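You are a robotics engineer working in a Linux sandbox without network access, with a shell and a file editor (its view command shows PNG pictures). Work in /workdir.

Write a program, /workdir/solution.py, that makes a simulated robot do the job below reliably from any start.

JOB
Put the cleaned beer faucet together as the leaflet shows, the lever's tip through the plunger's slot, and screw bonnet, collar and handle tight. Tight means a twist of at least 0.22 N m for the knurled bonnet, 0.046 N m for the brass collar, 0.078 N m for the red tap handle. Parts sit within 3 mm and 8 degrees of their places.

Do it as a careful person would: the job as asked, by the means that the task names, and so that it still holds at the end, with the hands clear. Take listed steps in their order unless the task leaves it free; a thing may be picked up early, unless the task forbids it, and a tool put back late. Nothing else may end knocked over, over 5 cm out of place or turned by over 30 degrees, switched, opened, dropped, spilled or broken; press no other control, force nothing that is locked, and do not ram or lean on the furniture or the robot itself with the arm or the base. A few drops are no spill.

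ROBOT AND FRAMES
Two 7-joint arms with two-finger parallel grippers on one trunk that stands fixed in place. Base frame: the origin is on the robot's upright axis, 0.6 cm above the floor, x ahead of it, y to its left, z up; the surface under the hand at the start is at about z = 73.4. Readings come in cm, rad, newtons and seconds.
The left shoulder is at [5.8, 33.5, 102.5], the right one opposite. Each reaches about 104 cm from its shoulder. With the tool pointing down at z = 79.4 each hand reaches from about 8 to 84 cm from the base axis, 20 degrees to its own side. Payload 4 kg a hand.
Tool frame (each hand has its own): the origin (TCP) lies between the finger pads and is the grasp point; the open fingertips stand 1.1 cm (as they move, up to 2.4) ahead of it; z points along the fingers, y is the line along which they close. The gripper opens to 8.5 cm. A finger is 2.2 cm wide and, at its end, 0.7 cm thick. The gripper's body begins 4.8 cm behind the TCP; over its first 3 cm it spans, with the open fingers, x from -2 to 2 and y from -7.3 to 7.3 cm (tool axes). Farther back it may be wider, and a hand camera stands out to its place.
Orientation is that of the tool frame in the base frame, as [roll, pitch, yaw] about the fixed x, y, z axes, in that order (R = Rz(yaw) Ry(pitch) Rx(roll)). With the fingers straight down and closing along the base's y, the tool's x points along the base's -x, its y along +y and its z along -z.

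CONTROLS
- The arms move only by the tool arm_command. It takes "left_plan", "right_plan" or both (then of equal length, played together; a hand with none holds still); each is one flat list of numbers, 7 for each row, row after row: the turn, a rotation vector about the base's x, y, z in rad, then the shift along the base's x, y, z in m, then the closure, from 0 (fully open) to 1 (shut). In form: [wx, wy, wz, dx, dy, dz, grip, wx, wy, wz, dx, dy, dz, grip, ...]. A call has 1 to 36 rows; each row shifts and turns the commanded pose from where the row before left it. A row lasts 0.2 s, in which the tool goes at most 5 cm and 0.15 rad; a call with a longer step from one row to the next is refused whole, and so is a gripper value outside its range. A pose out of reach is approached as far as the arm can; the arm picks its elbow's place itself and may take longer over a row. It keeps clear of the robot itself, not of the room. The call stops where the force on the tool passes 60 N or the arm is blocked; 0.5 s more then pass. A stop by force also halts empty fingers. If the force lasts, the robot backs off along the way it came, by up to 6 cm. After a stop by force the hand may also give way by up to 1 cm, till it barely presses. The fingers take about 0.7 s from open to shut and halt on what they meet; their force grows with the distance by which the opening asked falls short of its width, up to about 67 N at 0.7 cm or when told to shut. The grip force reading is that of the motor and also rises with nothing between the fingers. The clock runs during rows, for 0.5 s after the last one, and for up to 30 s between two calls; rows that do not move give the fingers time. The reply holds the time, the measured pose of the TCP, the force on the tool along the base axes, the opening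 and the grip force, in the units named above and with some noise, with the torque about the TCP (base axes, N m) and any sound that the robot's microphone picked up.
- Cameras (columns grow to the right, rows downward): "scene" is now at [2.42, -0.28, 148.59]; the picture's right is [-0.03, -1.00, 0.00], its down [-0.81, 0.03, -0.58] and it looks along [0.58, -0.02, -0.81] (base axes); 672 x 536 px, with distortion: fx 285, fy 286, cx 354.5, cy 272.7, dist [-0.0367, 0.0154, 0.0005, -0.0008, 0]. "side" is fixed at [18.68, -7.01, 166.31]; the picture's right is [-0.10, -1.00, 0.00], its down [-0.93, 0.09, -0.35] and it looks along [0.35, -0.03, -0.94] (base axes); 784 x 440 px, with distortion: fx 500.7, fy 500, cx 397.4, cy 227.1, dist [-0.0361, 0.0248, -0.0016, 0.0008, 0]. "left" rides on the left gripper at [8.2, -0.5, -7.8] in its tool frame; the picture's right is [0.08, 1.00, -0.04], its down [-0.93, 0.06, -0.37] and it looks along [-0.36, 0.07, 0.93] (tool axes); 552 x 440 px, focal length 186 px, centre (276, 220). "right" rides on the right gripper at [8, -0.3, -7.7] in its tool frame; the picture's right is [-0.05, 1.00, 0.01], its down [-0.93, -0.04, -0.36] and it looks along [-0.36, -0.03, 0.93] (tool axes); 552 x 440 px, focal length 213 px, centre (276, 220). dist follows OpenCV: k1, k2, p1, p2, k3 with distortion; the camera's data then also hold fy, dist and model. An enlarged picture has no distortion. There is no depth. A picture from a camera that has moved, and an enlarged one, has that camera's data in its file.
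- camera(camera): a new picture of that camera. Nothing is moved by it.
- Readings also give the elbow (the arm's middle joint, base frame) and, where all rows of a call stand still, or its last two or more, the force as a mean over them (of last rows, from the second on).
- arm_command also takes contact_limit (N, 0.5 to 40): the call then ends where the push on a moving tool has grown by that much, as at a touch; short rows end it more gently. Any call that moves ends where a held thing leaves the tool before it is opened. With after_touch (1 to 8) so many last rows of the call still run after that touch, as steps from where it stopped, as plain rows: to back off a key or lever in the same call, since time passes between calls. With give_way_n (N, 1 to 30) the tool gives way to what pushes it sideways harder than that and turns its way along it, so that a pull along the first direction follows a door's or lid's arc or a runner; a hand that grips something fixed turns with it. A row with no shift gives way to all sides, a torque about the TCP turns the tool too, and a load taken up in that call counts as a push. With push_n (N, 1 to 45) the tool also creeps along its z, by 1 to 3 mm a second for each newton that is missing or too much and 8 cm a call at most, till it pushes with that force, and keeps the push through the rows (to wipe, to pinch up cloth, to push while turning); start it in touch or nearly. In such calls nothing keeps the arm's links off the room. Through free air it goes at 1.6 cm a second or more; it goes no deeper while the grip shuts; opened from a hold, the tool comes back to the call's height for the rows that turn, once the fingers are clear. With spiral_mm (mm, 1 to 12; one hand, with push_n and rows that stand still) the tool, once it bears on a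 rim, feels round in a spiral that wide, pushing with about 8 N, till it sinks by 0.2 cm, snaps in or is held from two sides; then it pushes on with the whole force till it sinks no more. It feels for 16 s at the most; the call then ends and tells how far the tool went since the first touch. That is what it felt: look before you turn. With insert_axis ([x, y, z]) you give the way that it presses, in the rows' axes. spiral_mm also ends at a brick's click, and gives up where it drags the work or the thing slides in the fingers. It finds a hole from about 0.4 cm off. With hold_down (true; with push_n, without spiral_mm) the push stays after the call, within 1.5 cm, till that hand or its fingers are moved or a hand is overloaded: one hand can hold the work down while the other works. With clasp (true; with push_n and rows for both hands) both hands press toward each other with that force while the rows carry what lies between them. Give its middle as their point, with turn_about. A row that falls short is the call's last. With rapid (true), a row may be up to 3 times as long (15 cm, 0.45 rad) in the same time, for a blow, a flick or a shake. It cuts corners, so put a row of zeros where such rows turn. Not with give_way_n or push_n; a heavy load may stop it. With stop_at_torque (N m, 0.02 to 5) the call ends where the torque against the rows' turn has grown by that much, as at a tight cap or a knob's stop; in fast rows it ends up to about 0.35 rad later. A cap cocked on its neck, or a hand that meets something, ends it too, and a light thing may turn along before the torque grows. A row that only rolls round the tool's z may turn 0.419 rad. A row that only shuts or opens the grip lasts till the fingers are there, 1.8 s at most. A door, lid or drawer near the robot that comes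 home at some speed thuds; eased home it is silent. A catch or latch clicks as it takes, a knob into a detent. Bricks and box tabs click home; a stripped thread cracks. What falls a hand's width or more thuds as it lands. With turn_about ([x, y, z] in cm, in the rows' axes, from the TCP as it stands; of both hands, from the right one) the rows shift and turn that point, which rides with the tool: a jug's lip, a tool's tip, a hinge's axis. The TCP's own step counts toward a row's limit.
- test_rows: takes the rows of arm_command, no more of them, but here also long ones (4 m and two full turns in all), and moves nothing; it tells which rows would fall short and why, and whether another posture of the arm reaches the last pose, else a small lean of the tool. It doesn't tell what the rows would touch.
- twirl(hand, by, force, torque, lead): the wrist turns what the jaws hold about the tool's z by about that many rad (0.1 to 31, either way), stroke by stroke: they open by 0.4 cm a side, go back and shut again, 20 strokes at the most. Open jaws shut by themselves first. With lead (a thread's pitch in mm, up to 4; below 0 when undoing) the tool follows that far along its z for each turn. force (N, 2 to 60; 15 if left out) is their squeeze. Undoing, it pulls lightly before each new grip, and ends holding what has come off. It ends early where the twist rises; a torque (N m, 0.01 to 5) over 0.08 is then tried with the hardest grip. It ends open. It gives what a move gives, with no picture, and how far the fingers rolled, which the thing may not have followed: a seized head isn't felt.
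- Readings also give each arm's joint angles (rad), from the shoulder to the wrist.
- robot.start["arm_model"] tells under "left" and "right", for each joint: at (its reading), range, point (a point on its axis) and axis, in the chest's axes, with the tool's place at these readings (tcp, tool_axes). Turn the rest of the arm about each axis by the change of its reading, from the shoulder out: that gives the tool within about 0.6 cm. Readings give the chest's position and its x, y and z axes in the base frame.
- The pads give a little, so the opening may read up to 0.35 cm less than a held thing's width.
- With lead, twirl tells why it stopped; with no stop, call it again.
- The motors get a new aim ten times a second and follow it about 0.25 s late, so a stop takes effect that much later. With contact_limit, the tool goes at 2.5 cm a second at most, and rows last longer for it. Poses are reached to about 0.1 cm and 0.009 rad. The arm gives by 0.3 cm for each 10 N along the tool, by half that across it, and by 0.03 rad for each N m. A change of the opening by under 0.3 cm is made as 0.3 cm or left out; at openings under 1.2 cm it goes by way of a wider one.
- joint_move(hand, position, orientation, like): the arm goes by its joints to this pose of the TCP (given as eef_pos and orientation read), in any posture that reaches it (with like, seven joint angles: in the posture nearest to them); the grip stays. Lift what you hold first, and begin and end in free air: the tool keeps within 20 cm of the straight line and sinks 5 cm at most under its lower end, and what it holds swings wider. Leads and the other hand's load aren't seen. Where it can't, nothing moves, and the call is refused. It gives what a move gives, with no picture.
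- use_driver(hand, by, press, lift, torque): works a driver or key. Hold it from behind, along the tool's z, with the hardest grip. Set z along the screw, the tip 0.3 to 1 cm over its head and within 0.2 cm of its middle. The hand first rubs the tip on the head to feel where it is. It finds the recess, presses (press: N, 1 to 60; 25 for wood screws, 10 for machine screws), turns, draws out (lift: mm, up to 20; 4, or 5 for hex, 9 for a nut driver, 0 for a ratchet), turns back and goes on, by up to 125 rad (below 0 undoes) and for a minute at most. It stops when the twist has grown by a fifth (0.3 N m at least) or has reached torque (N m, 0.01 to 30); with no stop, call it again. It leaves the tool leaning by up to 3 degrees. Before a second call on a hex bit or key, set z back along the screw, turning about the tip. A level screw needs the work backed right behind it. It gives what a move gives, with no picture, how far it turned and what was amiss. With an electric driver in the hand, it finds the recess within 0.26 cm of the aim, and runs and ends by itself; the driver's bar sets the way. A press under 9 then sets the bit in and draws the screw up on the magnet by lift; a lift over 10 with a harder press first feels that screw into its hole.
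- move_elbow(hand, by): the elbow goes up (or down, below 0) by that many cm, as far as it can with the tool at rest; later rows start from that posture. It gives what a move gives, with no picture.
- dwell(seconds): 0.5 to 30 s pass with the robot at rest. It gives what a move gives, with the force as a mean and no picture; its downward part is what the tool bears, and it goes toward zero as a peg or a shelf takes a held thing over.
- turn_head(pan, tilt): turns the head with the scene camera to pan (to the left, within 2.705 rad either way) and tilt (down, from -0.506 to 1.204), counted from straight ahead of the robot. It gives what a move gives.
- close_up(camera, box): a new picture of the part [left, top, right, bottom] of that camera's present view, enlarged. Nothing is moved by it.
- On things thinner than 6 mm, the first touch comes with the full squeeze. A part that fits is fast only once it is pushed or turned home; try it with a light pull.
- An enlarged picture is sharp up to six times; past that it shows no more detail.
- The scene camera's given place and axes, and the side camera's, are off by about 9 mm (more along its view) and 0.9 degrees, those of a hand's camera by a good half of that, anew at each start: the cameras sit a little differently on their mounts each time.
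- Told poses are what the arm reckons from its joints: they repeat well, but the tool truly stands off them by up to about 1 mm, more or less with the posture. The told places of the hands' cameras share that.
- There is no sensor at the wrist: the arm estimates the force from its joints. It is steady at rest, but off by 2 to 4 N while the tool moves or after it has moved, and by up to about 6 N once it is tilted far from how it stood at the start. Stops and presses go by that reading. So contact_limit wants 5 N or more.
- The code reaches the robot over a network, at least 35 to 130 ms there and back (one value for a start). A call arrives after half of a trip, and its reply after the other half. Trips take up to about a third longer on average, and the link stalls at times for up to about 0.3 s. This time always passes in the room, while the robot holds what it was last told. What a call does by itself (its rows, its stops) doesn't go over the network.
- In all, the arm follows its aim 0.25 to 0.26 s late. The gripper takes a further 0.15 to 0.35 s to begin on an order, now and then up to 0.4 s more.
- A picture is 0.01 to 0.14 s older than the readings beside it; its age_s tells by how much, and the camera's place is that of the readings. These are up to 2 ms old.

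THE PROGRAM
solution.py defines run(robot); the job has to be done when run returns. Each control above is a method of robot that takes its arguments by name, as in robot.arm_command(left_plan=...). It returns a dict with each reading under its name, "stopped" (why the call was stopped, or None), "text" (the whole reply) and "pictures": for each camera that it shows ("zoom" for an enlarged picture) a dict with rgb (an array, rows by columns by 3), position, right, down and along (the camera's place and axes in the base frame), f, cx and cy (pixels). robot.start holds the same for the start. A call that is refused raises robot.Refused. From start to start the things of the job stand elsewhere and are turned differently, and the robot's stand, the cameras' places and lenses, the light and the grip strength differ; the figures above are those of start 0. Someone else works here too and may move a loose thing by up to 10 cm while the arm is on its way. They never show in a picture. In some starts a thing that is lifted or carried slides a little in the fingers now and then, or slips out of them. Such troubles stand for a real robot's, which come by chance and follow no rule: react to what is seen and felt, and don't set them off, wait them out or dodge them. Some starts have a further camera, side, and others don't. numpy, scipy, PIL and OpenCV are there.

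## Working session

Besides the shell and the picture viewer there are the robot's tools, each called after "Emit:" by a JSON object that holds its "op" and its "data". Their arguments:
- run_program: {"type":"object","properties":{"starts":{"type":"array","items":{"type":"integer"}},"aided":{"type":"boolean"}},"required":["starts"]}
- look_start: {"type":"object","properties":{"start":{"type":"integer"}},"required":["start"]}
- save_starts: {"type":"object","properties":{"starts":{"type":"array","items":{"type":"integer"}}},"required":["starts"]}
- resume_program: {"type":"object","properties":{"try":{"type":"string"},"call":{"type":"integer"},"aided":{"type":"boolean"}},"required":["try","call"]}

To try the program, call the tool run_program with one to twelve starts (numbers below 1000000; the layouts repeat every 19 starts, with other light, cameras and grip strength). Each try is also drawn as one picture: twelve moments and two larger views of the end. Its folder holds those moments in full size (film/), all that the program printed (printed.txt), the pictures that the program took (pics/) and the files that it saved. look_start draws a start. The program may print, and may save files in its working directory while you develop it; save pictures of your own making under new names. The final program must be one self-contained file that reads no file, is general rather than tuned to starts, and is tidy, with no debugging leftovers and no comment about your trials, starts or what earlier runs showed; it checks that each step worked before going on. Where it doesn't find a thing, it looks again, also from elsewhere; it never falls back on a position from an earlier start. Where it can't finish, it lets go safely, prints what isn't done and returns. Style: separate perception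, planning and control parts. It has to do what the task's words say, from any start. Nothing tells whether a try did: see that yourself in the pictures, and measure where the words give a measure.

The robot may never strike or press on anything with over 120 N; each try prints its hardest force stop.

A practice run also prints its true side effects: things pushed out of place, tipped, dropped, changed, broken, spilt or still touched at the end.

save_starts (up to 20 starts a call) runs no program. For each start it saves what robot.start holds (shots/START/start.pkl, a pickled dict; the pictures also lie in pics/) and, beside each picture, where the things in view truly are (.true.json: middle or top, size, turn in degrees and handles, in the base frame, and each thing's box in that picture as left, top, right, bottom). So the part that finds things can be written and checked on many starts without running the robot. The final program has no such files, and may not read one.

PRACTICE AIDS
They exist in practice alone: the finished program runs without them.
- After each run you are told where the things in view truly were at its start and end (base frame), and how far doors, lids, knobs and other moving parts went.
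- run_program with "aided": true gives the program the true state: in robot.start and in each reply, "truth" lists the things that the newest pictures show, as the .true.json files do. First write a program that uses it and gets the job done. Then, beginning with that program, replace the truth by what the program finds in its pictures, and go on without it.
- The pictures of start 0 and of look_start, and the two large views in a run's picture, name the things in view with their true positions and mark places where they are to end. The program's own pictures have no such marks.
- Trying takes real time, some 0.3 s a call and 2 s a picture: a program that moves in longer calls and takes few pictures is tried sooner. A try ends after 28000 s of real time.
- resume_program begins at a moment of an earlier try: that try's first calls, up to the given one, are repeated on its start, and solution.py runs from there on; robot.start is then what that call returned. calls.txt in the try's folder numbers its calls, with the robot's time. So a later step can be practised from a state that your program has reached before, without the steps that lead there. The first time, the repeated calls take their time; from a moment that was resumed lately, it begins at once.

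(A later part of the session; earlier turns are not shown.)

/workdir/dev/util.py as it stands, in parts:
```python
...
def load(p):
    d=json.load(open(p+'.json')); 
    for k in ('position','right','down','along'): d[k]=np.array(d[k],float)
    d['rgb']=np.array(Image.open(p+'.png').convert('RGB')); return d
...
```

Emit:
{"op": "run_program", "data": {"starts": [155,165,173,38004,38005,38006,38007,38008,38009]}}

```text
start 155: the program ran to its end; ended at 826 s after 259 calls; force stops 0; side effects: none; picture: runs/054_start155/film.png
truly, at the start (base frame, cm): valve plunger middle [61.1, -45.6, 75.9], turned -107.0 degrees; ball lever middle [58.6, -14.3, 77.7], turned -136.0 degrees; black ball washer middle [54.5, -10.2, 75.5], turned -150.0 degrees; blue friction washer middle [58.7, -6.5, 75.4], turned -129.0 degrees; knurled bonnet middle [63.8, -2.8, 75.4], turned -160.0 degrees; brass collar middle [62.5, -8.4, 74.8], turned 60.0 degrees; red tap handle middle [66.6, -6.6, 78.4], turned 49.0 degrees; plunger rest middle [61.4, -44.7, 74.6], turned -107.0 degrees; white spacer middle [35.3, -69.1, 75.1], turned -83.0 degrees
truly, at the end (base frame, cm): valve plunger middle [58.7, -28.2, 81.3], turned -102.0 degrees; ball lever middle [59.0, -26.7, 84.1], turned -97.0 degrees; black ball washer middle [59.0, -26.7, 84.0], turned 133.0 degrees; blue friction washer middle [59.1, -26.7, 84.4], turned 165.0 degrees; knurled bonnet middle [59.0, -26.7, 83.8], turned -98.0 degrees; brass collar middle [59.0, -26.7, 85.8], turned -32.0 degrees; red tap handle middle [59.0, -26.7, 90.4], turned -89.0 degrees; white spacer middle [35.3, -69.1, 75.1], turned -83.0 degrees; white spacer middle [36.3, -81.5, 75.1], turned -143.0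 degrees; scrap tray middle [57.6, -73.4, 74.9], turned -95.0 degrees; plunger rest middle [61.4, -44.7, 74.6], turned -107.0 degrees; rubber bumper middle [34.1, -85.8, 74.3], turned -102.0 degrees; rubber bumper middle [41.9, -87.5, 74.3], turned -102.0 degrees; black rod grip middle [51.7, -89.5, 77.0], turned -102.0 degrees
The knurled bonnet stands 0.52 N m.
The brass collar stands 0.26 N m.
The red tap handle stands 0.72 N m.
The faucet is together; bonnet, collar and handle are tight.

start 165: the program ran to its end; ended at 894 s after 291 calls; force stops 0; side effects: none; picture: runs/054_start165/film.png
truly, at the start (base frame, cm): valve plunger middle [59.0, -24.1, 76.1], turned -54.0 degrees; ball lever middle [42.1, 13.1, 77.9], turned -122.0 degrees; black ball washer middle [37.1, 16.3, 75.7], turned -123.0 degrees; blue friction washer middle [40.0, 21.1, 75.6], turned 84.0 degrees; knurled bonnet middle [44.1, 24.6, 75.6], turned -36.0 degrees; brass collar middle [43.1, 15.9, 74.9], turned 163.0 degrees; red tap handle middle [48.1, 22.9, 78.6], turned 113.0 degrees; plunger rest middle [58.4, -23.3, 74.8], turned -54.0 degrees; drying board middle [42.6, 19.5, 75.0], turned -122.0 degrees
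truly, at the end (base frame, cm): valve plunger middle [56.7, -5.9, 81.6], turned -81.0 degrees; ball lever middle [56.5, -4.3, 84.5], turned -79.0 degrees; black ball washer middle [56.4, -4.3, 84.4], turned -177.0 degrees; blue friction washer middle [56.5, -4.3, 84.8], turned -44.0 degrees; knurled bonnet middle [56.5, -4.3, 84.2], turned -30.0 degrees; brass collar middle [56.5, -4.3, 86.3], turned -17.0 degrees; red tap handle middle [56.5, -4.3, 91.0], turned -97.0 degrees; white spacer middle [48.5, -55.1, 75.5], turned -46.0 degrees; white spacer middle [47.8, -63.7, 75.5], turned -125.0 degrees; rubber bumper middle [53.8, -68.4, 74.4], turned -82.0 degrees; rubber bumper middle [61.7, -67.2, 74.4], turned -82.0 degrees; scrap tray middle [63.2, -51.6, 74.9], turned -72.0 degrees; black rod grip middle [71.6, -65.7, 77.1], turned -82.0 degrees
Setback with the valve plunger: stopped in row 12 (right hand): the held thing left the tool; the commanded pose is now the measured one.
The knurled bonnet stands 1.01 N m.
The brass collar stands 0.64 N m.
The red tap handle stands 0.35 N m.
The faucet is together; bonnet, collar and handle are tight.

start 173: the program ran to its end; ended at 854 s after 263 calls; force stops 0; side effects: none; picture: runs/054_start173/film.png
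truly, at the start (base frame, cm): valve plunger middle [61.0, -28.7, 76.2], turned -56.0 degrees; ball lever middle [50.7, 13.4, 78.0], turned -95.0 degrees; black ball washer middle [45.1, 13.8, 75.8], turned -106.0 degrees; blue friction washer middle [45.6, 19.2, 75.7], turned 88.0 degrees; knurled bonnet middle [45.2, 23.9, 75.7], turned -85.0 degrees; brass collar middle [51.0, 20.9, 75.1], turned 56.0 degrees; red tap handle middle [50.4, 26.6, 78.6], turned -62.0 degrees; drying board middle [48.4, 19.1, 75.1], turned -95.0 degrees; plunger rest middle [60.5, -27.9, 74.9], turned -56.0 degrees
truly, at the end (base frame, cm): valve plunger middle [58.5, -5.6, 81.5], turned -97.0 degrees; ball lever middle [58.7, -4.0, 84.2], turned -92.0 degrees; black ball washer middle [58.7, -4.0, 84.2], turned -111.0 degrees; blue friction washer middle [58.7, -4.0, 84.6], turned 96.0 degrees; knurled bonnet middle [58.6, -4.0, 84.0], turned 123.0 degrees; brass collar middle [58.7, -4.0, 85.9], turned -32.0 degrees; red tap handle middle [58.7, -4.0, 90.5], turned -171.0 degrees; white spacer middle [41.6, -60.1, 75.7], turned -65.0 degrees; rubber bumper middle [38.4, -64.9, 74.6], turned -98.0 degrees; rubber bumper middle [46.3, -65.9, 74.6], turned -98.0 degrees; white spacer middle [45.8, -47.0, 75.7], turned -89.0 degrees; black rod grip middle [56.2, -67.3, 77.6], turned -98.0 degrees; scrap tray middle [54.5, -55.8, 75.1], turned -71.0 degrees; red player middle [33.9, -90.8, 74.8], turned -98.0 degrees; red player middle [41.8, -91.8, 74.8], turned -98.0 degrees; plunger rest middle [60.5, -27.9, 74.9], turned -56.0 degrees
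The knurled bonnet stands 0.87 N m.
The brass collar stands 0.23 N m.
The red tap handle stands 0.35 N m.
The faucet is together; bonnet, collar and handle are tight.

start 38004: the program ran to its end; ended at 865 s after 272 calls; force stops 0; side effects: none; picture: runs/054_start38004/film.png
truly, at the start (base frame, cm): valve plunger middle [69.8, -23.8, 77.2], turned -65.0 degrees; ball lever middle [70.4, 10.3, 79.1], turned -99.0 degrees; black ball washer middle [64.4, 11.2, 76.8], turned 113.0 degrees; blue friction washer middle [65.4, 16.9, 76.7], turned 83.0 degrees; knurled bonnet middle [64.9, 23.1, 76.7], turned -153.0 degrees; brass collar middle [71.5, 14.3, 76.0], turned -95.0 degrees; red tap handle middle [71.9, 23.6, 79.8], turned 175.0 degrees; plunger rest middle [69.4, -22.9, 75.8], turned -65.0 degrees; drying board middle [68.4, 16.5, 76.1], turned -99.0 degrees; white spacer middle [51.3, -44.9, 76.4], turned -83.0 degrees
truly, at the end (base frame, cm): valve plunger middle [61.9, -2.8, 82.9], turned -94.0 degrees; ball lever middle [62.0, -1.1, 85.8], turned -91.0 degrees; black ball washer middle [62.0, -1.2, 85.7], turned 55.0 degrees; blue friction washer middle [62.0, -1.1, 86.2], turned 103.0 degrees; knurled bonnet middle [62.0, -1.1, 85.6], turned -115.0 degrees; brass collar middle [62.0, -1.1, 87.6], turned -18.0 degrees; red tap handle middle [62.0, -1.1, 92.5], turned -141.0 degrees; rubber bumper middle [45.0, -63.0, 75.6], turned -95.0 degrees; white spacer middle [50.9, -55.2, 76.4], turned -85.0 degrees; rubber bumper middle [53.0, -63.6, 75.6], turned -95.0 degrees; white spacer middle [51.3, -44.9, 76.4], turned -83.0 degrees; black rod grip middle [63.0, -64.4, 78.2], turned -95.0 degrees; scrap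 tray middle [62.7, -46.2, 75.9], turned -67.0 degrees; red player middle [42.0, -89.1, 75.6], turned -95.0 degrees; red player middle [49.9, -89.7, 75.6], turned -95.0 degrees
The knurled bonnet stands 0.80 N m.
The brass collar stands 0.22 N m.
The red tap handle stands 0.79 N m.
The faucet is together; bonnet, collar and handle are tight.

start 38005: the program ran to its end; ended at 872 s after 281 calls; force stops 0; side effects: none; picture: runs/054_start38005/film.png
truly, at the start (base frame, cm): valve plunger middle [61.4, -37.0, 76.2], turned -93.0 degrees; ball lever middle [73.4, 2.5, 77.9], turned -46.0 degrees; black ball washer middle [69.6, -1.3, 75.8], turned -25.0 degrees; blue friction washer middle [66.0, 2.5, 75.7], turned -36.0 degrees; knurled bonnet middle [63.7, 5.5, 75.7], turned -121.0 degrees; brass collar middle [69.9, 5.4, 75.1], turned -23.0 degrees; red tap handle middle [66.7, 8.9, 78.5], turned -97.0 degrees; drying board middle [67.8, 4.4, 75.1], turned -46.0 degrees; plunger rest middle [61.4, -36.1, 74.9], turned -93.0 degrees
truly, at the end (base frame, cm): valve plunger middle [59.0, -9.4, 81.3], turned -95.0 degrees; ball lever middle [59.1, -7.8, 83.9], turned -91.0 degrees; black ball washer middle [59.1, -7.8, 83.9], turned -1.0 degrees; blue friction washer middle [59.2, -7.8, 84.2], turned -52.0 degrees; knurled bonnet middle [59.1, -7.9, 83.7], turned -36.0 degrees; brass collar middle [59.1, -7.8, 85.6], turned 133.0 degrees; red tap handle middle [59.1, -7.8, 89.9], turned 137.0 degrees; white spacer middle [44.6, -60.9, 75.7], turned -74.0 degrees; white spacer middle [42.1, -49.8, 75.7], turned -150.0 degrees; rubber bumper middle [45.5, -73.6, 74.7], turned -101.0 degrees; scrap tray middle [56.8,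 -55.5, 75.1], turned -71.0 degrees; rubber bumper middle [50.1, -75.4, 74.7], turned -131.0 degrees; black rod grip middle [65.3, -71.6, 77.8], turned -100.0 degrees; plunger rest middle [61.5, -36.1, 74.9], turned -94.0 degrees
The knurled bonnet stands 0.70 N m.
The brass collar stands 0.40 N m.
The red tap handle stands 0.38 N m.
The faucet is together; bonnet, collar and handle are tight.

start 38006: the program ran to its end; ended at 842 s after 258 calls; force stops 0; side effects: none; picture: runs/054_start38006/film.png
truly, at the start (base frame, cm): valve plunger middle [59.6, -27.4, 77.3], turned -59.0 degrees; ball lever middle [55.9, 2.8, 79.2], turned -71.0 degrees; black ball washer middle [48.5, 6.5, 76.9], turned -96.0 degrees; blue friction washer middle [50.4, 1.0, 76.8], turned 123.0 degrees; knurled bonnet middle [45.7, 10.0, 76.8], turned 155.0 degrees; brass collar middle [52.2, 8.5, 76.1], turned 99.0 degrees; red tap handle middle [51.8, 16.3, 79.9], turned 180.0 degrees; drying board middle [51.3, 7.3, 76.2], turned -71.0 degrees; plunger rest middle [59.1, -26.6, 76.0], turned -59.0 degrees
truly, at the end (base frame, cm): valve plunger middle [62.2, -10.4, 82.9], turned -87.0 degrees; ball lever middle [62.2, -8.7, 85.8], turned -83.0 degrees; black ball washer middle [62.2, -8.6, 85.8], turned -141.0 degrees; blue friction washer middle [62.1, -8.7, 86.2], turned 99.0 degrees; knurled bonnet middle [62.1, -8.7, 85.6], turned -142.0 degrees; brass collar middle [62.2, -8.7, 87.6], turned 111.0 degrees; red tap handle middle [62.2, -8.7, 92.4], turned -153.0 degrees; white spacer middle [50.1, -59.0, 76.5], turned -129.0 degrees; white spacer middle [57.0, -66.2, 76.5], turned -103.0 degrees; rubber bumper middle [53.6, -72.2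, 75.7], turned -87.0 degrees; rubber bumper middle [61.5, -71.8, 75.7], turned -87.0 degrees; scrap tray middle [69.5, -51.2, 76.1], turned -80.0 degrees; black rod grip middle [71.5, -71.2, 78.7], turned -87.0 degrees; plunger rest middle [59.1, -26.6, 76.0], turned -59.0 degrees
The knurled bonnet stands 1.05 N m.
The brass collar stands 0.69 N m.
The red tap handle stands 0.81 N m.
The faucet is together; bonnet, collar and handle are tight.

start 38007: the program ran to its end; ended at 784 s after 262 calls; force stops 0; side effects: none; picture: runs/054_start38007/film.png
truly, at the start (base frame, cm): valve plunger middle [50.1, -25.9, 77.2], turned -94.0 degrees; ball lever middle [61.7, 10.9, 78.9], turned -75.0 degrees; black ball washer middle [56.8, 9.5, 76.9], turned 108.0 degrees; blue friction washer middle [55.5, 14.6, 76.8], turned -74.0 degrees; knurled bonnet middle [53.3, 18.7, 76.8], turned 72.0 degrees; brass collar middle [61.1, 13.8, 76.2], turned -28.0 degrees; red tap handle middle [60.0, 22.5, 79.5], turned 4.0 degrees; drying board middle [57.9, 15.2, 76.2], turned -75.0 degrees; plunger rest middle [50.2, -25.0, 76.0], turned -94.0 degrees
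truly, at the end (base frame, cm): valve plunger middle [58.5, -2.7, 82.2], turned -95.0 degrees; ball lever middle [58.6, -1.3, 84.8], turned -89.0 degrees; black ball washer middle [58.7, -1.2, 84.7], turned 109.0 degrees; blue friction washer middle [58.6, -1.3, 85.1], turned -129.0 degrees; knurled bonnet middle [58.6, -1.3, 84.5], turned 79.0 degrees; brass collar middle [58.6, -1.3, 86.3], turned 89.0 degrees; red tap handle middle [58.6, -1.3, 90.6], turned 121.0 degrees; white spacer middle [37.7, -59.6, 76.7], turned -134.0 degrees; rubber bumper middle [44.1, -65.6, 75.9], turned -42.0 degrees; rubber bumper middle [51.4, -63.9, 75.9], turned -71.0 degrees; white spacer middle [46.1, -44.3, 76.7], turned -64.0 degrees; black rod grip middle [58.6, -62.3, 79.0], turned -134.0 degrees; scrap tray middle [54.1, -52.7, 76.4], turned -68.0 degrees; red player middle [37.8, -89.1, 76.0], turned -95.0 degrees; red player middle [45.8, -89.8, 76.0], turned -95.0 degrees; plunger rest middle [50.2, -25.0, 76.0], turned -94.0 degrees
The knurled bonnet stands 0.81 N m.
The brass collar stands 0.28 N m.
The red tap handle stands 0.30 N m.
The faucet is together; bonnet, collar and handle are tight.

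start 38008: the program ran to its end; ended at 862 s after 270 calls; force stops 0; side effects: none; picture: runs/054_start38008/film.png
truly, at the start (base frame, cm): valve plunger middle [77.9, -14.0, 76.3], turned -100.0 degrees; ball lever middle [60.5, 28.4, 78.2], turned -81.0 degrees; black ball washer middle [54.6, 27.4, 75.9], turned -101.0 degrees; blue friction washer middle [54.0, 33.3, 75.8], turned 127.0 degrees; knurled bonnet middle [52.9, 40.3, 75.8], turned -177.0 degrees; brass collar middle [60.2, 34.9, 75.1], turned 128.0 degrees; red tap handle middle [57.5, 38.3, 78.9], turned 166.0 degrees; drying board middle [56.8, 33.6, 75.2], turned -81.0 degrees
truly, at the end (base frame, cm): valve plunger middle [66.1, 9.8, 81.9], turned -84.0 degrees; ball lever middle [65.9, 11.4, 84.8], turned -78.0 degrees; black ball washer middle [66.0, 11.3, 84.7], turned -102.0 degrees; blue friction washer middle [65.9, 11.4, 85.1], turned 149.0 degrees; knurled bonnet middle [66.0, 11.4, 84.5], turned -118.0 degrees; brass collar middle [65.9, 11.4, 86.5], turned -173.0 degrees; red tap handle middle [65.9, 11.4, 91.3], turned -150.0 degrees; white spacer middle [56.0, -50.9, 75.5], turned -135.0 degrees; rubber bumper middle [60.5, -52.5, 74.7], turned -84.0 degrees; white spacer middle [57.9, -35.7, 75.5], turned -51.0 degrees; rubber bumper middle [68.5, -51.7, 74.7], turned -84.0 degrees; drying board middle [56.8, 33.6, 75.2], turned -81.0 degrees; red player middle [62.3, -78.7, 74.8], turned -84.0 degrees; red player middle [70.2, -77.9, 74.8], turned -84.0 degrees
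The knurled bonnet stands 0.64 N m.
The brass collar stands 0.60 N m.
The red tap handle stands 0.65 N m.
The faucet is together; bonnet, collar and handle are tight.

start 38009: the program ran to its end; ended at 1597 s after 477 calls; force stops 0; side effects: none; picture: runs/054_start38009/film.png
truly, at the start (base frame, cm): valve plunger middle [53.3, -16.4, 77.0], turned -44.0 degrees; ball lever middle [57.3, 15.0, 78.9], turned -124.0 degrees; black ball washer middle [52.4, 18.2, 76.6], turned -123.0 degrees; blue friction washer middle [55.6, 23.2, 76.5], turned -128.0 degrees; knurled bonnet middle [57.7, 26.3, 76.5], turned 64.0 degrees; brass collar middle [58.5, 20.8, 75.8], turned 124.0 degrees; red tap handle middle [62.8, 22.6, 79.6], turned -134.0 degrees; plunger rest middle [52.6, -15.7, 75.7], turned -44.0 degrees; drying board middle [58.1, 21.5, 75.9], turned -124.0 degrees
truly, at the end (base frame, cm): valve plunger middle [61.9, -5.5, 82.6], turned -97.0 degrees; ball lever middle [62.1, -3.9, 85.6], turned -94.0 degrees; black ball washer middle [62.1, -3.9, 85.5], turned -172.0 degrees; blue friction washer middle [62.1, -3.9, 85.9], turned -80.0 degrees; knurled bonnet middle [62.1, -3.8, 85.3], turned -16.0 degrees; brass collar middle [62.1, -3.9, 87.4], turned -143.0 degrees; red tap handle middle [62.1, -3.9, 92.2], turned 64.0 degrees; white spacer middle [42.6, -57.7, 76.2], turned -98.0 degrees; rubber bumper middle [41.7, -64.6, 75.3], turned -98.0 degrees; white spacer middle [43.5, -45.6, 76.2], turned -84.0 degrees; rubber bumper middle [49.6, -65.7, 75.3], turned -98.0 degrees; black rod grip middle [59.5, -67.1, 78.1], turned -98.0 degrees; scrap tray middle [63.5, -56.9, 75.7], turned -140.0 degrees; red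 player middle [37.1, -90.5, 75.5], turned -98.0 degrees; red player middle [45.1, -91.6, 75.5], turned -98.0 degrees
Setback with the ball lever: stopped in row 10 (left hand): the held thing left the tool; the commanded pose is now the measured one.
Setback with the ball lever: it can't be put on as it is held.
Setback with the ball lever: it has to be taken anew from above.
Setback with the knurled bonnet: stopped in row 6 (left hand): the held thing left the tool; the commanded pose is now the measured one.
Setback with the knurled bonnet: the knurled bonnet isn't where it was.
The knurled bonnet stands 1.05 N m.
The brass collar stands 0.64 N m.
The red tap handle stands 0.44 N m.
The faucet is together; bonnet, collar and handle are tight.
```

Emit:
{"op": "run_program", "data": {"starts": [38010,38011,38012,38013,38014,38015,38016,38017,38019]}}

```text
start 38010: the program ran to its end; ended at 854 s after 267 calls; force stops 0; side effects: none; picture: runs/055_start38010/film.png
truly, at the start (base frame, cm): valve plunger middle [55.8, -19.6, 76.4], turned -103.0 degrees; ball lever middle [60.3, 22.6, 78.0], turned -79.0 degrees; black ball washer middle [54.1, 26.6, 76.0], turned -79.0 degrees; blue friction washer middle [55.2, 21.8, 75.9], turned -84.0 degrees; knurled bonnet middle [52.3, 31.9, 75.9], turned 152.0 degrees; brass collar middle [60.6, 25.5, 75.3], turned 105.0 degrees; red tap handle middle [59.6, 32.6, 78.6], turned 99.0 degrees; drying board middle [56.8, 27.2, 75.4], turned -79.0 degrees; plunger rest middle [56.0, -18.7, 75.2], turned -103.0 degrees
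truly, at the end (base frame, cm): valve plunger middle [61.0, -2.8, 81.3], turned -91.0 degrees; ball lever middle [61.1, -1.3, 83.9], turned -86.0 degrees; black ball washer middle [61.1, -1.3, 83.8], turned -73.0 degrees; blue friction washer middle [61.0, -1.3, 84.2], turned -102.0 degrees; knurled bonnet middle [61.1, -1.4, 83.7], turned 27.0 degrees; brass collar middle [61.1, -1.3, 85.5], turned -83.0 degrees; red tap handle middle [61.1, -1.3, 89.7], turned -117.0 degrees; white spacer middle [47.5, -57.0, 75.8], turned -92.0 degrees; rubber bumper middle [47.3, -64.0, 74.9], turned -92.0 degrees; white spacer middle [45.2, -45.4, 75.8], turned -125.0 degrees; rubber bumper middle [55.3, -64.2, 74.9], turned -92.0 degrees; scrap tray middle [61.8, -54.1, 75.4], turned -129.0 degrees; black rod grip middle [65.3, -64.5, 78.1], turned -92.0 degrees; red player middle [45.6, -90.3, 75.1], turned -92.0 degrees; red player middle [53.6, -90.5, 75.1], turned -92.0 degrees; drying board middle [56.7, 27.2, 75.4], turned -79.0 degrees
The knurled bonnet stands 0.37 N m.
The brass collar stands 0.21 N m.
The red tap handle stands 0.28 N m.
The faucet is together; bonnet, collar and handle are tight.

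start 38011: the program ran to its end; ended at 843 s after 278 calls; force stops 0; side effects: none; picture: runs/055_start38011/film.png
truly, at the start (base frame, cm): valve plunger middle [55.9, -30.3, 76.9], turned -109.0 degrees; ball lever middle [74.7, 6.2, 78.8], turned -73.0 degrees; black ball washer middle [68.8, 4.4, 76.5], turned 106.0 degrees; blue friction washer middle [67.2, 10.2, 76.4], turned -68.0 degrees; knurled bonnet middle [66.0, 14.3, 76.4], turned 160.0 degrees; brass collar middle [71.7, 12.5, 75.7], turned -123.0 degrees; red tap handle middle [70.9, 19.3, 79.5], turned -166.0 degrees; plunger rest middle [56.2, -29.3, 75.5], turned -109.0 degrees
truly, at the end (base frame, cm): valve plunger middle [64.5, -14.3, 82.6], turned -104.0 degrees; ball lever middle [64.9, -12.7, 85.6], turned -101.0 degrees; black ball washer middle [65.0, -12.7, 85.6], turned 151.0 degrees; blue friction washer middle [65.0, -12.7, 86.0], turned -96.0 degrees; knurled bonnet middle [64.9, -12.7, 85.4], turned -111.0 degrees; brass collar middle [64.9, -12.7, 87.4], turned 117.0 degrees; red tap handle middle [64.9, -12.7, 92.4], turned 62.0 degrees; white spacer middle [36.0, -60.5, 76.2], turned -105.0 degrees; white spacer middle [42.1, -62.7, 76.2], turned -141.0 degrees; rubber bumper middle [37.2, -70.5, 75.2], turned -105.0 degrees; rubber bumper middle [45.0, -72.6, 75.2], turned -105.0 degrees; black rod grip middle [54.7, -75.1, 78.3], turned -105.0 degrees; scrap tray middle [61.9, -59.6, 75.7], turned -160.0 degrees; plunger rest middle [56.2, -29.3, 75.5], turned -109.0 degrees
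The knurled bonnet stands 1.10 N m.
The brass collar stands 0.32 N m.
The red tap handle stands 1.08 N m.
The faucet is together; bonnet, collar and handle are tight.

start 38012: the program ran to its end; ended at 879 s after 285 calls; force stops 0; side effects: none; picture: runs/055_start38012/film.png
truly, at the start (base frame, cm): valve plunger middle [57.9, -26.4, 76.1], turned -80.0 degrees; ball lever middle [64.3, 6.8, 77.7], turned -111.0 degrees; black ball washer middle [59.3, 8.9, 75.7], turned 72.0 degrees; blue friction washer middle [61.1, 13.7, 75.6], turned -100.0 degrees; knurled bonnet middle [62.2, 19.6, 75.6], turned -162.0 degrees; brass collar middle [67.4, 11.8, 75.0], turned 108.0 degrees; red tap handle middle [66.1, 15.1, 78.4], turned 143.0 degrees; drying board middle [63.7, 12.7, 75.0], turned -111.0 degrees; plunger rest middle [57.7, -25.5, 74.9], turned -80.0 degrees
truly, at the end (base frame, cm): valve plunger middle [65.4, -7.3, 81.1], turned -99.0 degrees; ball lever middle [65.6, -5.9, 83.7], turned -93.0 degrees; black ball washer middle [65.6, -5.9, 83.7], turned 63.0 degrees; blue friction washer middle [65.6, -5.9, 84.0], turned -179.0 degrees; knurled bonnet middle [65.6, -5.9, 83.5], turned -177.0 degrees; brass collar middle [65.6, -5.9, 85.3], turned -116.0 degrees; red tap handle middle [65.6, -5.9, 89.7], turned 67.0 degrees; rubber bumper middle [43.8, -66.2, 74.7], turned -99.0 degrees; white spacer middle [50.9, -58.3, 75.5], turned -120.0 degrees; white spacer middle [44.0, -47.1, 75.5], turned -85.0 degrees; rubber bumper middle [51.7, -67.5, 74.7], turned -99.0 degrees; black rod grip middle [61.6, -69.0, 77.4], turned -99.0 degrees; scrap tray middle [64.7, -48.8, 75.1], turned -45.0 degrees; red player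 middle [38.7, -92.0, 74.8], turned -99.0 degrees; red player middle [46.6, -93.3, 74.8], turned -99.0 degrees
The knurled bonnet stands 0.43 N m.
The brass collar stands 0.32 N m.
The red tap handle stands 0.61 N m.
The faucet is together; bonnet, collar and handle are tight.

start 38013: the program ran to its end; ended at 1789 s after 519 calls; force stops 0; side effects: none; picture: runs/055_start38013/film.png
truly, at the start (base frame, cm): valve plunger middle [59.0, -24.1, 76.1], turned -54.0 degrees; ball lever middle [42.1, 13.1, 77.9], turned -122.0 degrees; black ball washer middle [37.1, 16.3, 75.7], turned -124.0 degrees; blue friction washer middle [40.0, 21.1, 75.6], turned 84.0 degrees; knurled bonnet middle [44.1, 24.6, 75.6], turned -36.0 degrees; brass collar middle [43.1, 15.9, 74.9], turned 163.0 degrees; red tap handle middle [48.1, 22.9, 78.6], turned 113.0 degrees; drying board middle [42.6, 19.5, 75.0], turned -122.0 degrees; plunger rest middle [58.4, -23.3, 74.8], turned -54.0 degrees
truly, at the end (base frame, cm): valve plunger middle [56.8, -5.9, 81.6], turned -82.0 degrees; ball lever middle [56.5, -4.3, 84.5], turned -83.0 degrees; black ball washer middle [56.5, -4.3, 84.4], turned -162.0 degrees; blue friction washer middle [56.5, -4.3, 84.8], turned -27.0 degrees; knurled bonnet middle [56.5, -4.3, 84.2], turned -57.0 degrees; brass collar middle [56.5, -4.3, 86.3], turned -16.0 degrees; red tap handle middle [56.5, -4.3, 91.0], turned -96.0 degrees; white spacer middle [48.5, -55.1, 75.5], turned -46.0 degrees; white spacer middle [47.8, -63.7, 75.5], turned -125.0 degrees; rubber bumper middle [53.8, -68.4, 74.4], turned -82.0 degrees; rubber bumper middle [61.7, -67.2, 74.4], turned -82.0 degrees; scrap tray middle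 [63.2, -51.6, 74.9], turned -72.0 degrees; black rod grip middle [71.6, -65.7, 77.1], turned -82.0 degrees
Setback with the ball lever: stopped in row 11 (left hand): the held thing left the tool; the commanded pose is now the measured one.
Setback with the ball lever: it can't be put on as it is held.
Setback with the ball lever: stopped in row 8 (right hand): the held thing left the tool; the commanded pose is now the measured one.
Setback with the knurled bonnet: stopped in row 6 (right hand): the held thing left the tool; the commanded pose is now the measured one.
Setback with the knurled bonnet: the knurled bonnet isn't where it was.
Setback with the knurled bonnet: the knurled bonnet isn't where it was.
The knurled bonnet stands 0.47 N m.
The brass collar stands 0.21 N m.
The red tap handle stands 0.28 N m.
The faucet is together; bonnet, collar and handle are tight.

start 38014: the program ran to its end; ended at 869 s after 274 calls; force stops 0; side effects: none; picture: runs/055_start38014/film.png
truly, at the start (base frame, cm): valve plunger middle [53.5, -37.8, 76.2], turned -108.0 degrees; ball lever middle [48.1, -3.2, 77.9], turned -129.0 degrees; black ball washer middle [44.6, -0.7, 75.8], turned -130.0 degrees; blue friction washer middle [48.6, 3.4, 75.7], turned 50.0 degrees; knurled bonnet middle [51.5, 6.3, 75.7], turned 76.0 degrees; brass collar middle [54.4, 1.4, 75.1], turned -40.0 degrees; red tap handle middle [57.6, 5.2, 78.7], turned 111.0 degrees; plunger rest middle [53.8, -36.9, 74.9], turned -108.0 degrees; drying board middle [50.6, 1.4, 75.1], turned -133.0 degrees
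truly, at the end (base frame, cm): valve plunger middle [56.8, -24.8, 81.7], turned -103.0 degrees; ball lever middle [57.2, -23.3, 84.6], turned 80.0 degrees; black ball washer middle [57.2, -23.3, 84.5], turned -173.0 degrees; blue friction washer middle [57.2, -23.2, 85.0], turned 80.0 degrees; knurled bonnet middle [57.2, -23.3, 84.4], turned -131.0 degrees; brass collar middle [57.2, -23.3, 86.4], turned 0.0 degrees; red tap handle middle [57.2, -23.3, 91.1], turned 122.0 degrees; white spacer middle [36.8, -68.6, 75.7], turned -151.0 degrees; scrap tray middle [45.0, -70.9, 75.1], turned -119.0 degrees; white spacer middle [27.2, -75.2, 75.7], turned -128.0 degrees; rubber bumper middle [30.3, -81.5, 74.6], turned -104.0 degrees; rubber bumper middle [38.1, -83.5, 74.6], turned -104.0 degrees; plunger rest middle [53.8, -36.9, 74.9], turned -108.0 degrees; black rod grip middle [47.8, -85.9, 77.3], turned -104.0 degrees
The knurled bonnet stands 0.92 N m.
The brass collar stands 0.23 N m.
The red tap handle stands 0.37 N m.
The faucet is together; bonnet, collar and handle are tight.

start 38015: the program ran to its end; ended at 1363 s after 455 calls; force stops 0; side effects: none; picture: runs/055_start38015/film.png
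truly, at the start (base frame, cm): valve plunger middle [56.1, -39.7, 77.1], turned -98.0 degrees; ball lever middle [57.2, -1.1, 78.9], turned -89.0 degrees; black ball washer middle [51.6, -1.2, 76.7], turned -95.0 degrees; blue friction washer middle [51.6, 4.1, 76.6], turned -93.0 degrees; knurled bonnet middle [52.4, 9.6, 76.6], turned 31.0 degrees; brass collar middle [57.3, 3.0, 76.0], turned -42.0 degrees; red tap handle middle [58.2, 9.8, 79.5], turned 72.0 degrees; plunger rest middle [56.2, -38.8, 75.8], turned -98.0 degrees; drying board middle [54.3, 4.3, 76.0], turned -89.0 degrees; white spacer middle [51.9, -57.0, 76.4], turned -125.0 degrees
truly, at the end (base frame, cm): valve plunger middle [65.6, -16.1, 82.4], turned -92.0 degrees; ball lever middle [65.6, -14.5, 85.1], turned -89.0 degrees; black ball washer middle [65.6, -14.5, 85.1], turned -117.0 degrees; blue friction washer middle [65.6, -14.4, 85.5], turned -75.0 degrees; knurled bonnet middle [65.6, -14.5, 84.9], turned 39.0 degrees; brass collar middle [65.6, -14.5, 86.8], turned 20.0 degrees; red tap handle middle [65.6, -14.5, 91.4], turned 115.0 degrees; white spacer middle [51.9, -57.0, 76.4], turned -125.0 degrees; white spacer middle [46.4, -72.8, 76.4], turned -68.0 degrees; rubber bumper middle [51.3, -77.0, 75.6], turned -92.0 degrees; plunger rest middle [56.3, -38.3, 75.8], turned -99.0 degrees; rubber bumper middle [59.3, -77.3, 75.6], turned -92.0 degrees; black rod grip middle [69.3, -77.7, 78.4], turned -92.0 degrees; scrap tray middle [73.7, -66.2, 76.0], turned -142.0 degrees
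Setback with the valve plunger: stopped in row 16 (right hand): the held thing left the tool; the commanded pose is now the measured one.
Setback with the valve plunger: the jaws closed to 1.4 cm, not to 1.9.
Setback with the valve plunger: it can't be put on as it is held.
Setback with the valve plunger: stopped in row 11 (left hand): the held thing left the tool; the commanded pose is now the measured one.
Setback with the valve plunger: it can't be put on as it is held.
Setback with the valve plunger: it can't be put on as it is held.
Setback with the valve plunger: it keeps sliding in the fingers.
Setback with the valve plunger: it can't be put on as it is held.
Setback with the valve plunger: it can't be put on as it is held.
Setback with the valve plunger: it can't be put on as it is held.
The knurled bonnet stands 0.76 N m.
The brass collar stands 0.32 N m.
The red tap handle stands 1.02 N m.
The faucet is together; bonnet, collar and handle are tight.

start 38016: the program ran to its end; ended at 775 s after 260 calls; force stops 0; side effects: none; picture: runs/055_start38016/film.png
truly, at the start (base frame, cm): valve plunger middle [63.1, -37.9, 76.9], turned -98.0 degrees; ball lever middle [73.1, -3.3, 78.4], turned 7.0 degrees; black ball washer middle [67.9, -3.4, 76.5], turned -69.0 degrees; blue friction washer middle [66.3, 1.6, 76.4], turned -52.0 degrees; knurled bonnet middle [63.3, 6.9, 76.4], turned 166.0 degrees; brass collar middle [70.1, 3.8, 75.8], turned -73.0 degrees; red tap handle middle [70.3, 9.8, 79.3], turned -43.0 degrees; plunger rest middle [63.2, -37.0, 75.6], turned -98.0 degrees; faucet leaflet middle [81.3, -36.0, 86.8], turned -101.0 degrees
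truly, at the end (base frame, cm): valve plunger middle [59.4, -23.3, 82.1], turned -103.0 degrees; ball lever middle [59.8, -21.8, 84.8], turned 82.0 degrees; black ball washer middle [59.7, -21.8, 84.8], turned -122.0 degrees; blue friction washer middle [59.7, -21.8, 85.2], turned -86.0 degrees; knurled bonnet middle [59.8, -21.8, 84.6], turned 159.0 degrees; brass collar middle [59.8, -21.8, 86.5], turned 4.0 degrees; red tap handle middle [59.8, -21.8, 91.0], turned 34.0 degrees; white spacer middle [33.6, -62.2, 76.4], turned -145.0 degrees; scrap tray middle [49.7, -68.2, 75.9], turned -163.0 degrees; white spacer middle [34.8, -73.3, 76.4], turned -104.0 degrees; rubber bumper middle [33.1, -80.1, 75.3], turned -104.0 degrees; rubber bumper middle [40.9, -82.0, 75.3], turned -104.0 degrees; black rod grip middle [50.6, -84.4, 78.5], turned -104.0 degrees; plunger rest middle [63.2, -37.0, 75.6], turned -97.0 degrees
The knurled bonnet stands 1.27 N m.
The brass collar stands 0.53 N m.
The red tap handle stands 1.16 N m.
The faucet is together; bonnet, collar and handle are tight.

start 38017: the program ran to its end; ended at 863 s after 267 calls; force stops 0; side effects: none; picture: runs/055_start38017/film.png
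truly, at the start (base frame, cm): valve plunger middle [61.0, -25.2, 76.6], turned -75.0 degrees; ball lever middle [54.6, 16.6, 78.4], turned -58.0 degrees; black ball washer middle [49.9, 13.7, 76.2], turned -44.0 degrees; blue friction washer middle [46.8, 18.2, 76.1], turned -44.0 degrees; knurled bonnet middle [43.3, 21.7, 76.1], turned 73.0 degrees; brass collar middle [50.8, 20.8, 75.4], turned -24.0 degrees; red tap handle middle [48.7, 26.0, 79.0], turned 159.0 degrees; drying board middle [49.3, 19.8, 75.5], turned -58.0 degrees; plunger rest middle [60.8, -24.3, 75.3], turned -75.0 degrees
truly, at the end (base frame, cm): valve plunger middle [55.4, -7.6, 81.9], turned -83.0 degrees; ball lever middle [55.1, -6.0, 84.7], turned -80.0 degrees; black ball washer middle [55.1, -6.1, 84.6], turned -23.0 degrees; blue friction washer middle [55.1, -6.1, 85.0], turned -71.0 degrees; knurled bonnet middle [55.2, -6.1, 84.5], turned -52.0 degrees; brass collar middle [55.1, -6.0, 86.4], turned -174.0 degrees; red tap handle middle [55.1, -6.0, 91.0], turned 24.0 degrees; white spacer middle [50.7, -59.9, 75.9], turned -68.0 degrees; white spacer middle [49.7, -63.1, 75.9], turned -83.0 degrees; rubber bumper middle [50.6, -70.0, 75.0], turned -83.0 degrees; rubber bumper middle [58.5, -69.1, 75.0], turned -83.0 degrees; black rod grip middle [68.4, -67.9, 77.6], turned -83.0 degrees; scrap tray middle [69.3, -55.3, 75.5], turned -46.0 degrees
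The knurled bonnet stands 1.44 N m.
The brass collar stands 0.54 N m.
The red tap handle stands 1.13 N m.
The faucet is together; bonnet, collar and handle are tight.

start 38019: the program ran to its end; ended at 766 s after 257 calls; force stops 0; side effects: none; picture: runs/055_start38019/film.png
truly, at the start (base frame, cm): valve plunger middle [59.7, -33.6, 75.8], turned -103.0 degrees; ball lever middle [54.0, 7.2, 77.5], turned -69.0 degrees; black ball washer middle [48.8, 5.1, 75.4], turned -57.0 degrees; blue friction washer middle [46.8, 10.1, 75.3], turned -65.0 degrees; knurled bonnet middle [46.1, 14.1, 75.3], turned -115.0 degrees; brass collar middle [50.4, 13.4, 74.6], turned 43.0 degrees; red tap handle middle [49.7, 18.8, 78.2], turned 97.0 degrees; plunger rest middle [59.9, -32.7, 74.5], turned -103.0 degrees; drying board middle [49.4, 11.2, 74.7], turned -69.0 degrees; white spacer middle [48.6, -56.9, 75.2], turned -56.0 degrees; faucet leaflet middle [82.7, -1.8, 87.2], turned -78.0 degrees
truly, at the end (base frame, cm): valve plunger middle [57.1, -14.4, 81.0], turned -89.0 degrees; ball lever middle [57.0, -12.9, 83.8], turned -86.0 degrees; black ball washer middle [57.0, -12.9, 83.7], turned -90.0 degrees; blue friction washer middle [57.0, -12.9, 84.1], turned -55.0 degrees; knurled bonnet middle [57.1, -12.9, 83.5], turned 61.0 degrees; brass collar middle [57.0, -12.9, 85.5], turned 104.0 degrees; red tap handle middle [57.0, -12.9, 90.0], turned 165.0 degrees; white spacer middle [48.6, -56.9, 75.2], turned -56.0 degrees; white spacer middle [48.2, -67.5, 75.2], turned -89.0 degrees; rubber bumper middle [46.1, -76.1, 74.3], turned -89.0 degrees; scrap tray middle [58.8, -63.7, 74.7], turned -56.0 degrees; rubber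 bumper middle [54.1, -75.9, 74.3], turned -89.0 degrees; black rod grip middle [64.1, -75.8, 76.9], turned -89.0 degrees; plunger rest middle [59.9, -32.7, 74.5], turned -102.0 degrees
The knurled bonnet stands 1.54 N m.
The brass collar stands 0.51 N m.
The red tap handle stands 1.19 N m.
The faucet is together; bonnet, collar and handle are tight.
```

View /workdir/runs/054_start38009/film.png

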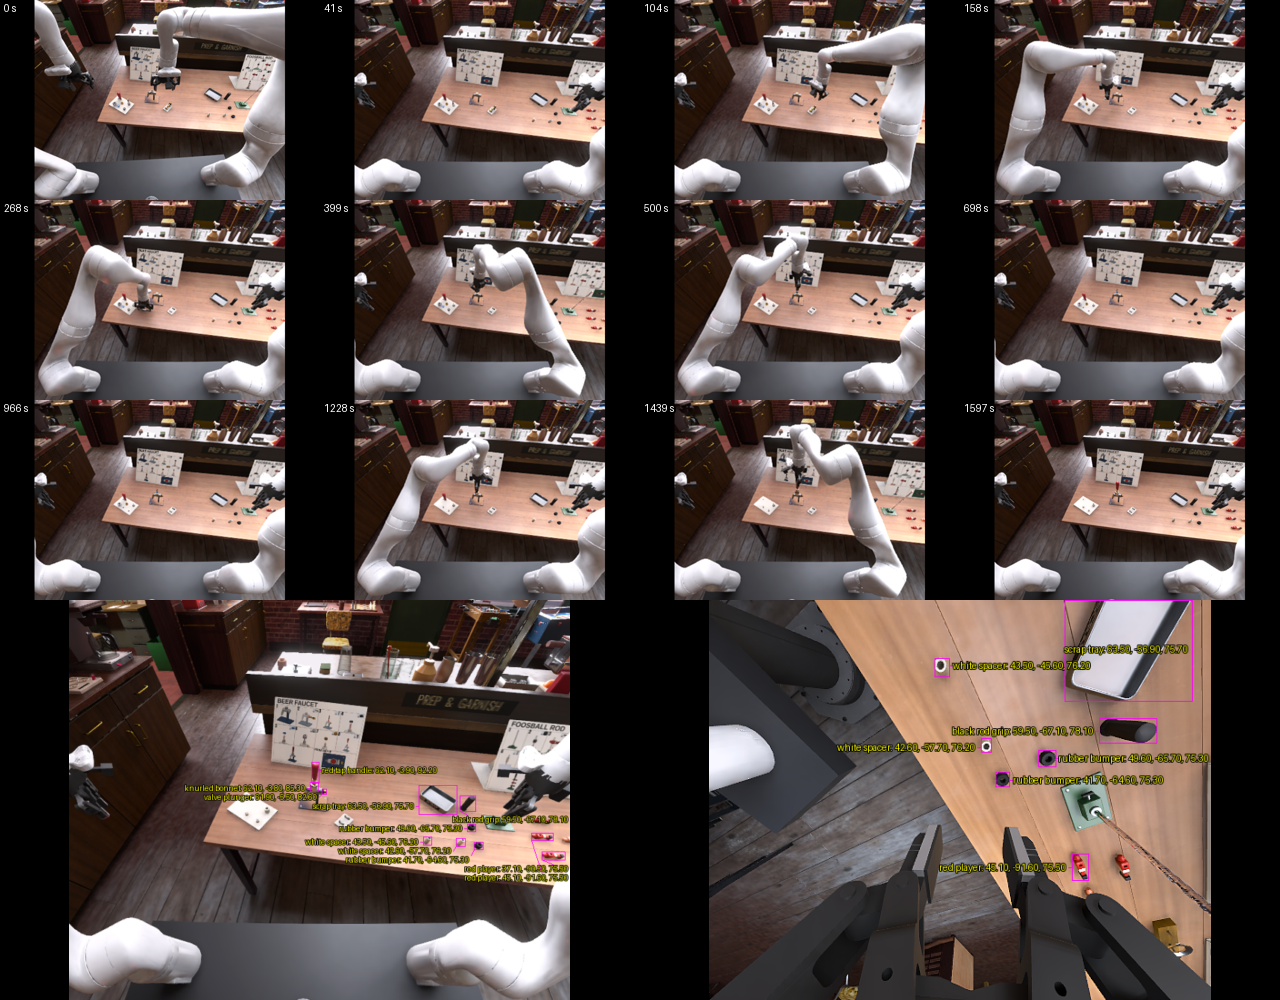

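```bash
cd /workdir && cmp solution.py dev/final_050.py && python3 - <<'E'
import cv2,numpy as np,glob,json
def tile(f,t):
    im=cv2.resize(cv2.imread(f),(200,200),interpolation=cv2.INTER_AREA); cv2.putText(im,t,(4,16),0,0.5,(0,255,255),2); return im
T=[]
for f in sorted(glob.glob('runs/055_start38015/pics/*_zoom.png')):
    c=json.load(open(f[:-3]+'json')); n=f.split('/')[-1][:3]
    if int(n)>42 and c['position'][2]<140: T.append(tile(f,n))
T=T[:45]
cv2.imwrite('tmp/a.png',np.vstack([np.hstack(T[i:i+9]) for i in range(0,45,9)]))
E
```

```text
(no output)
```

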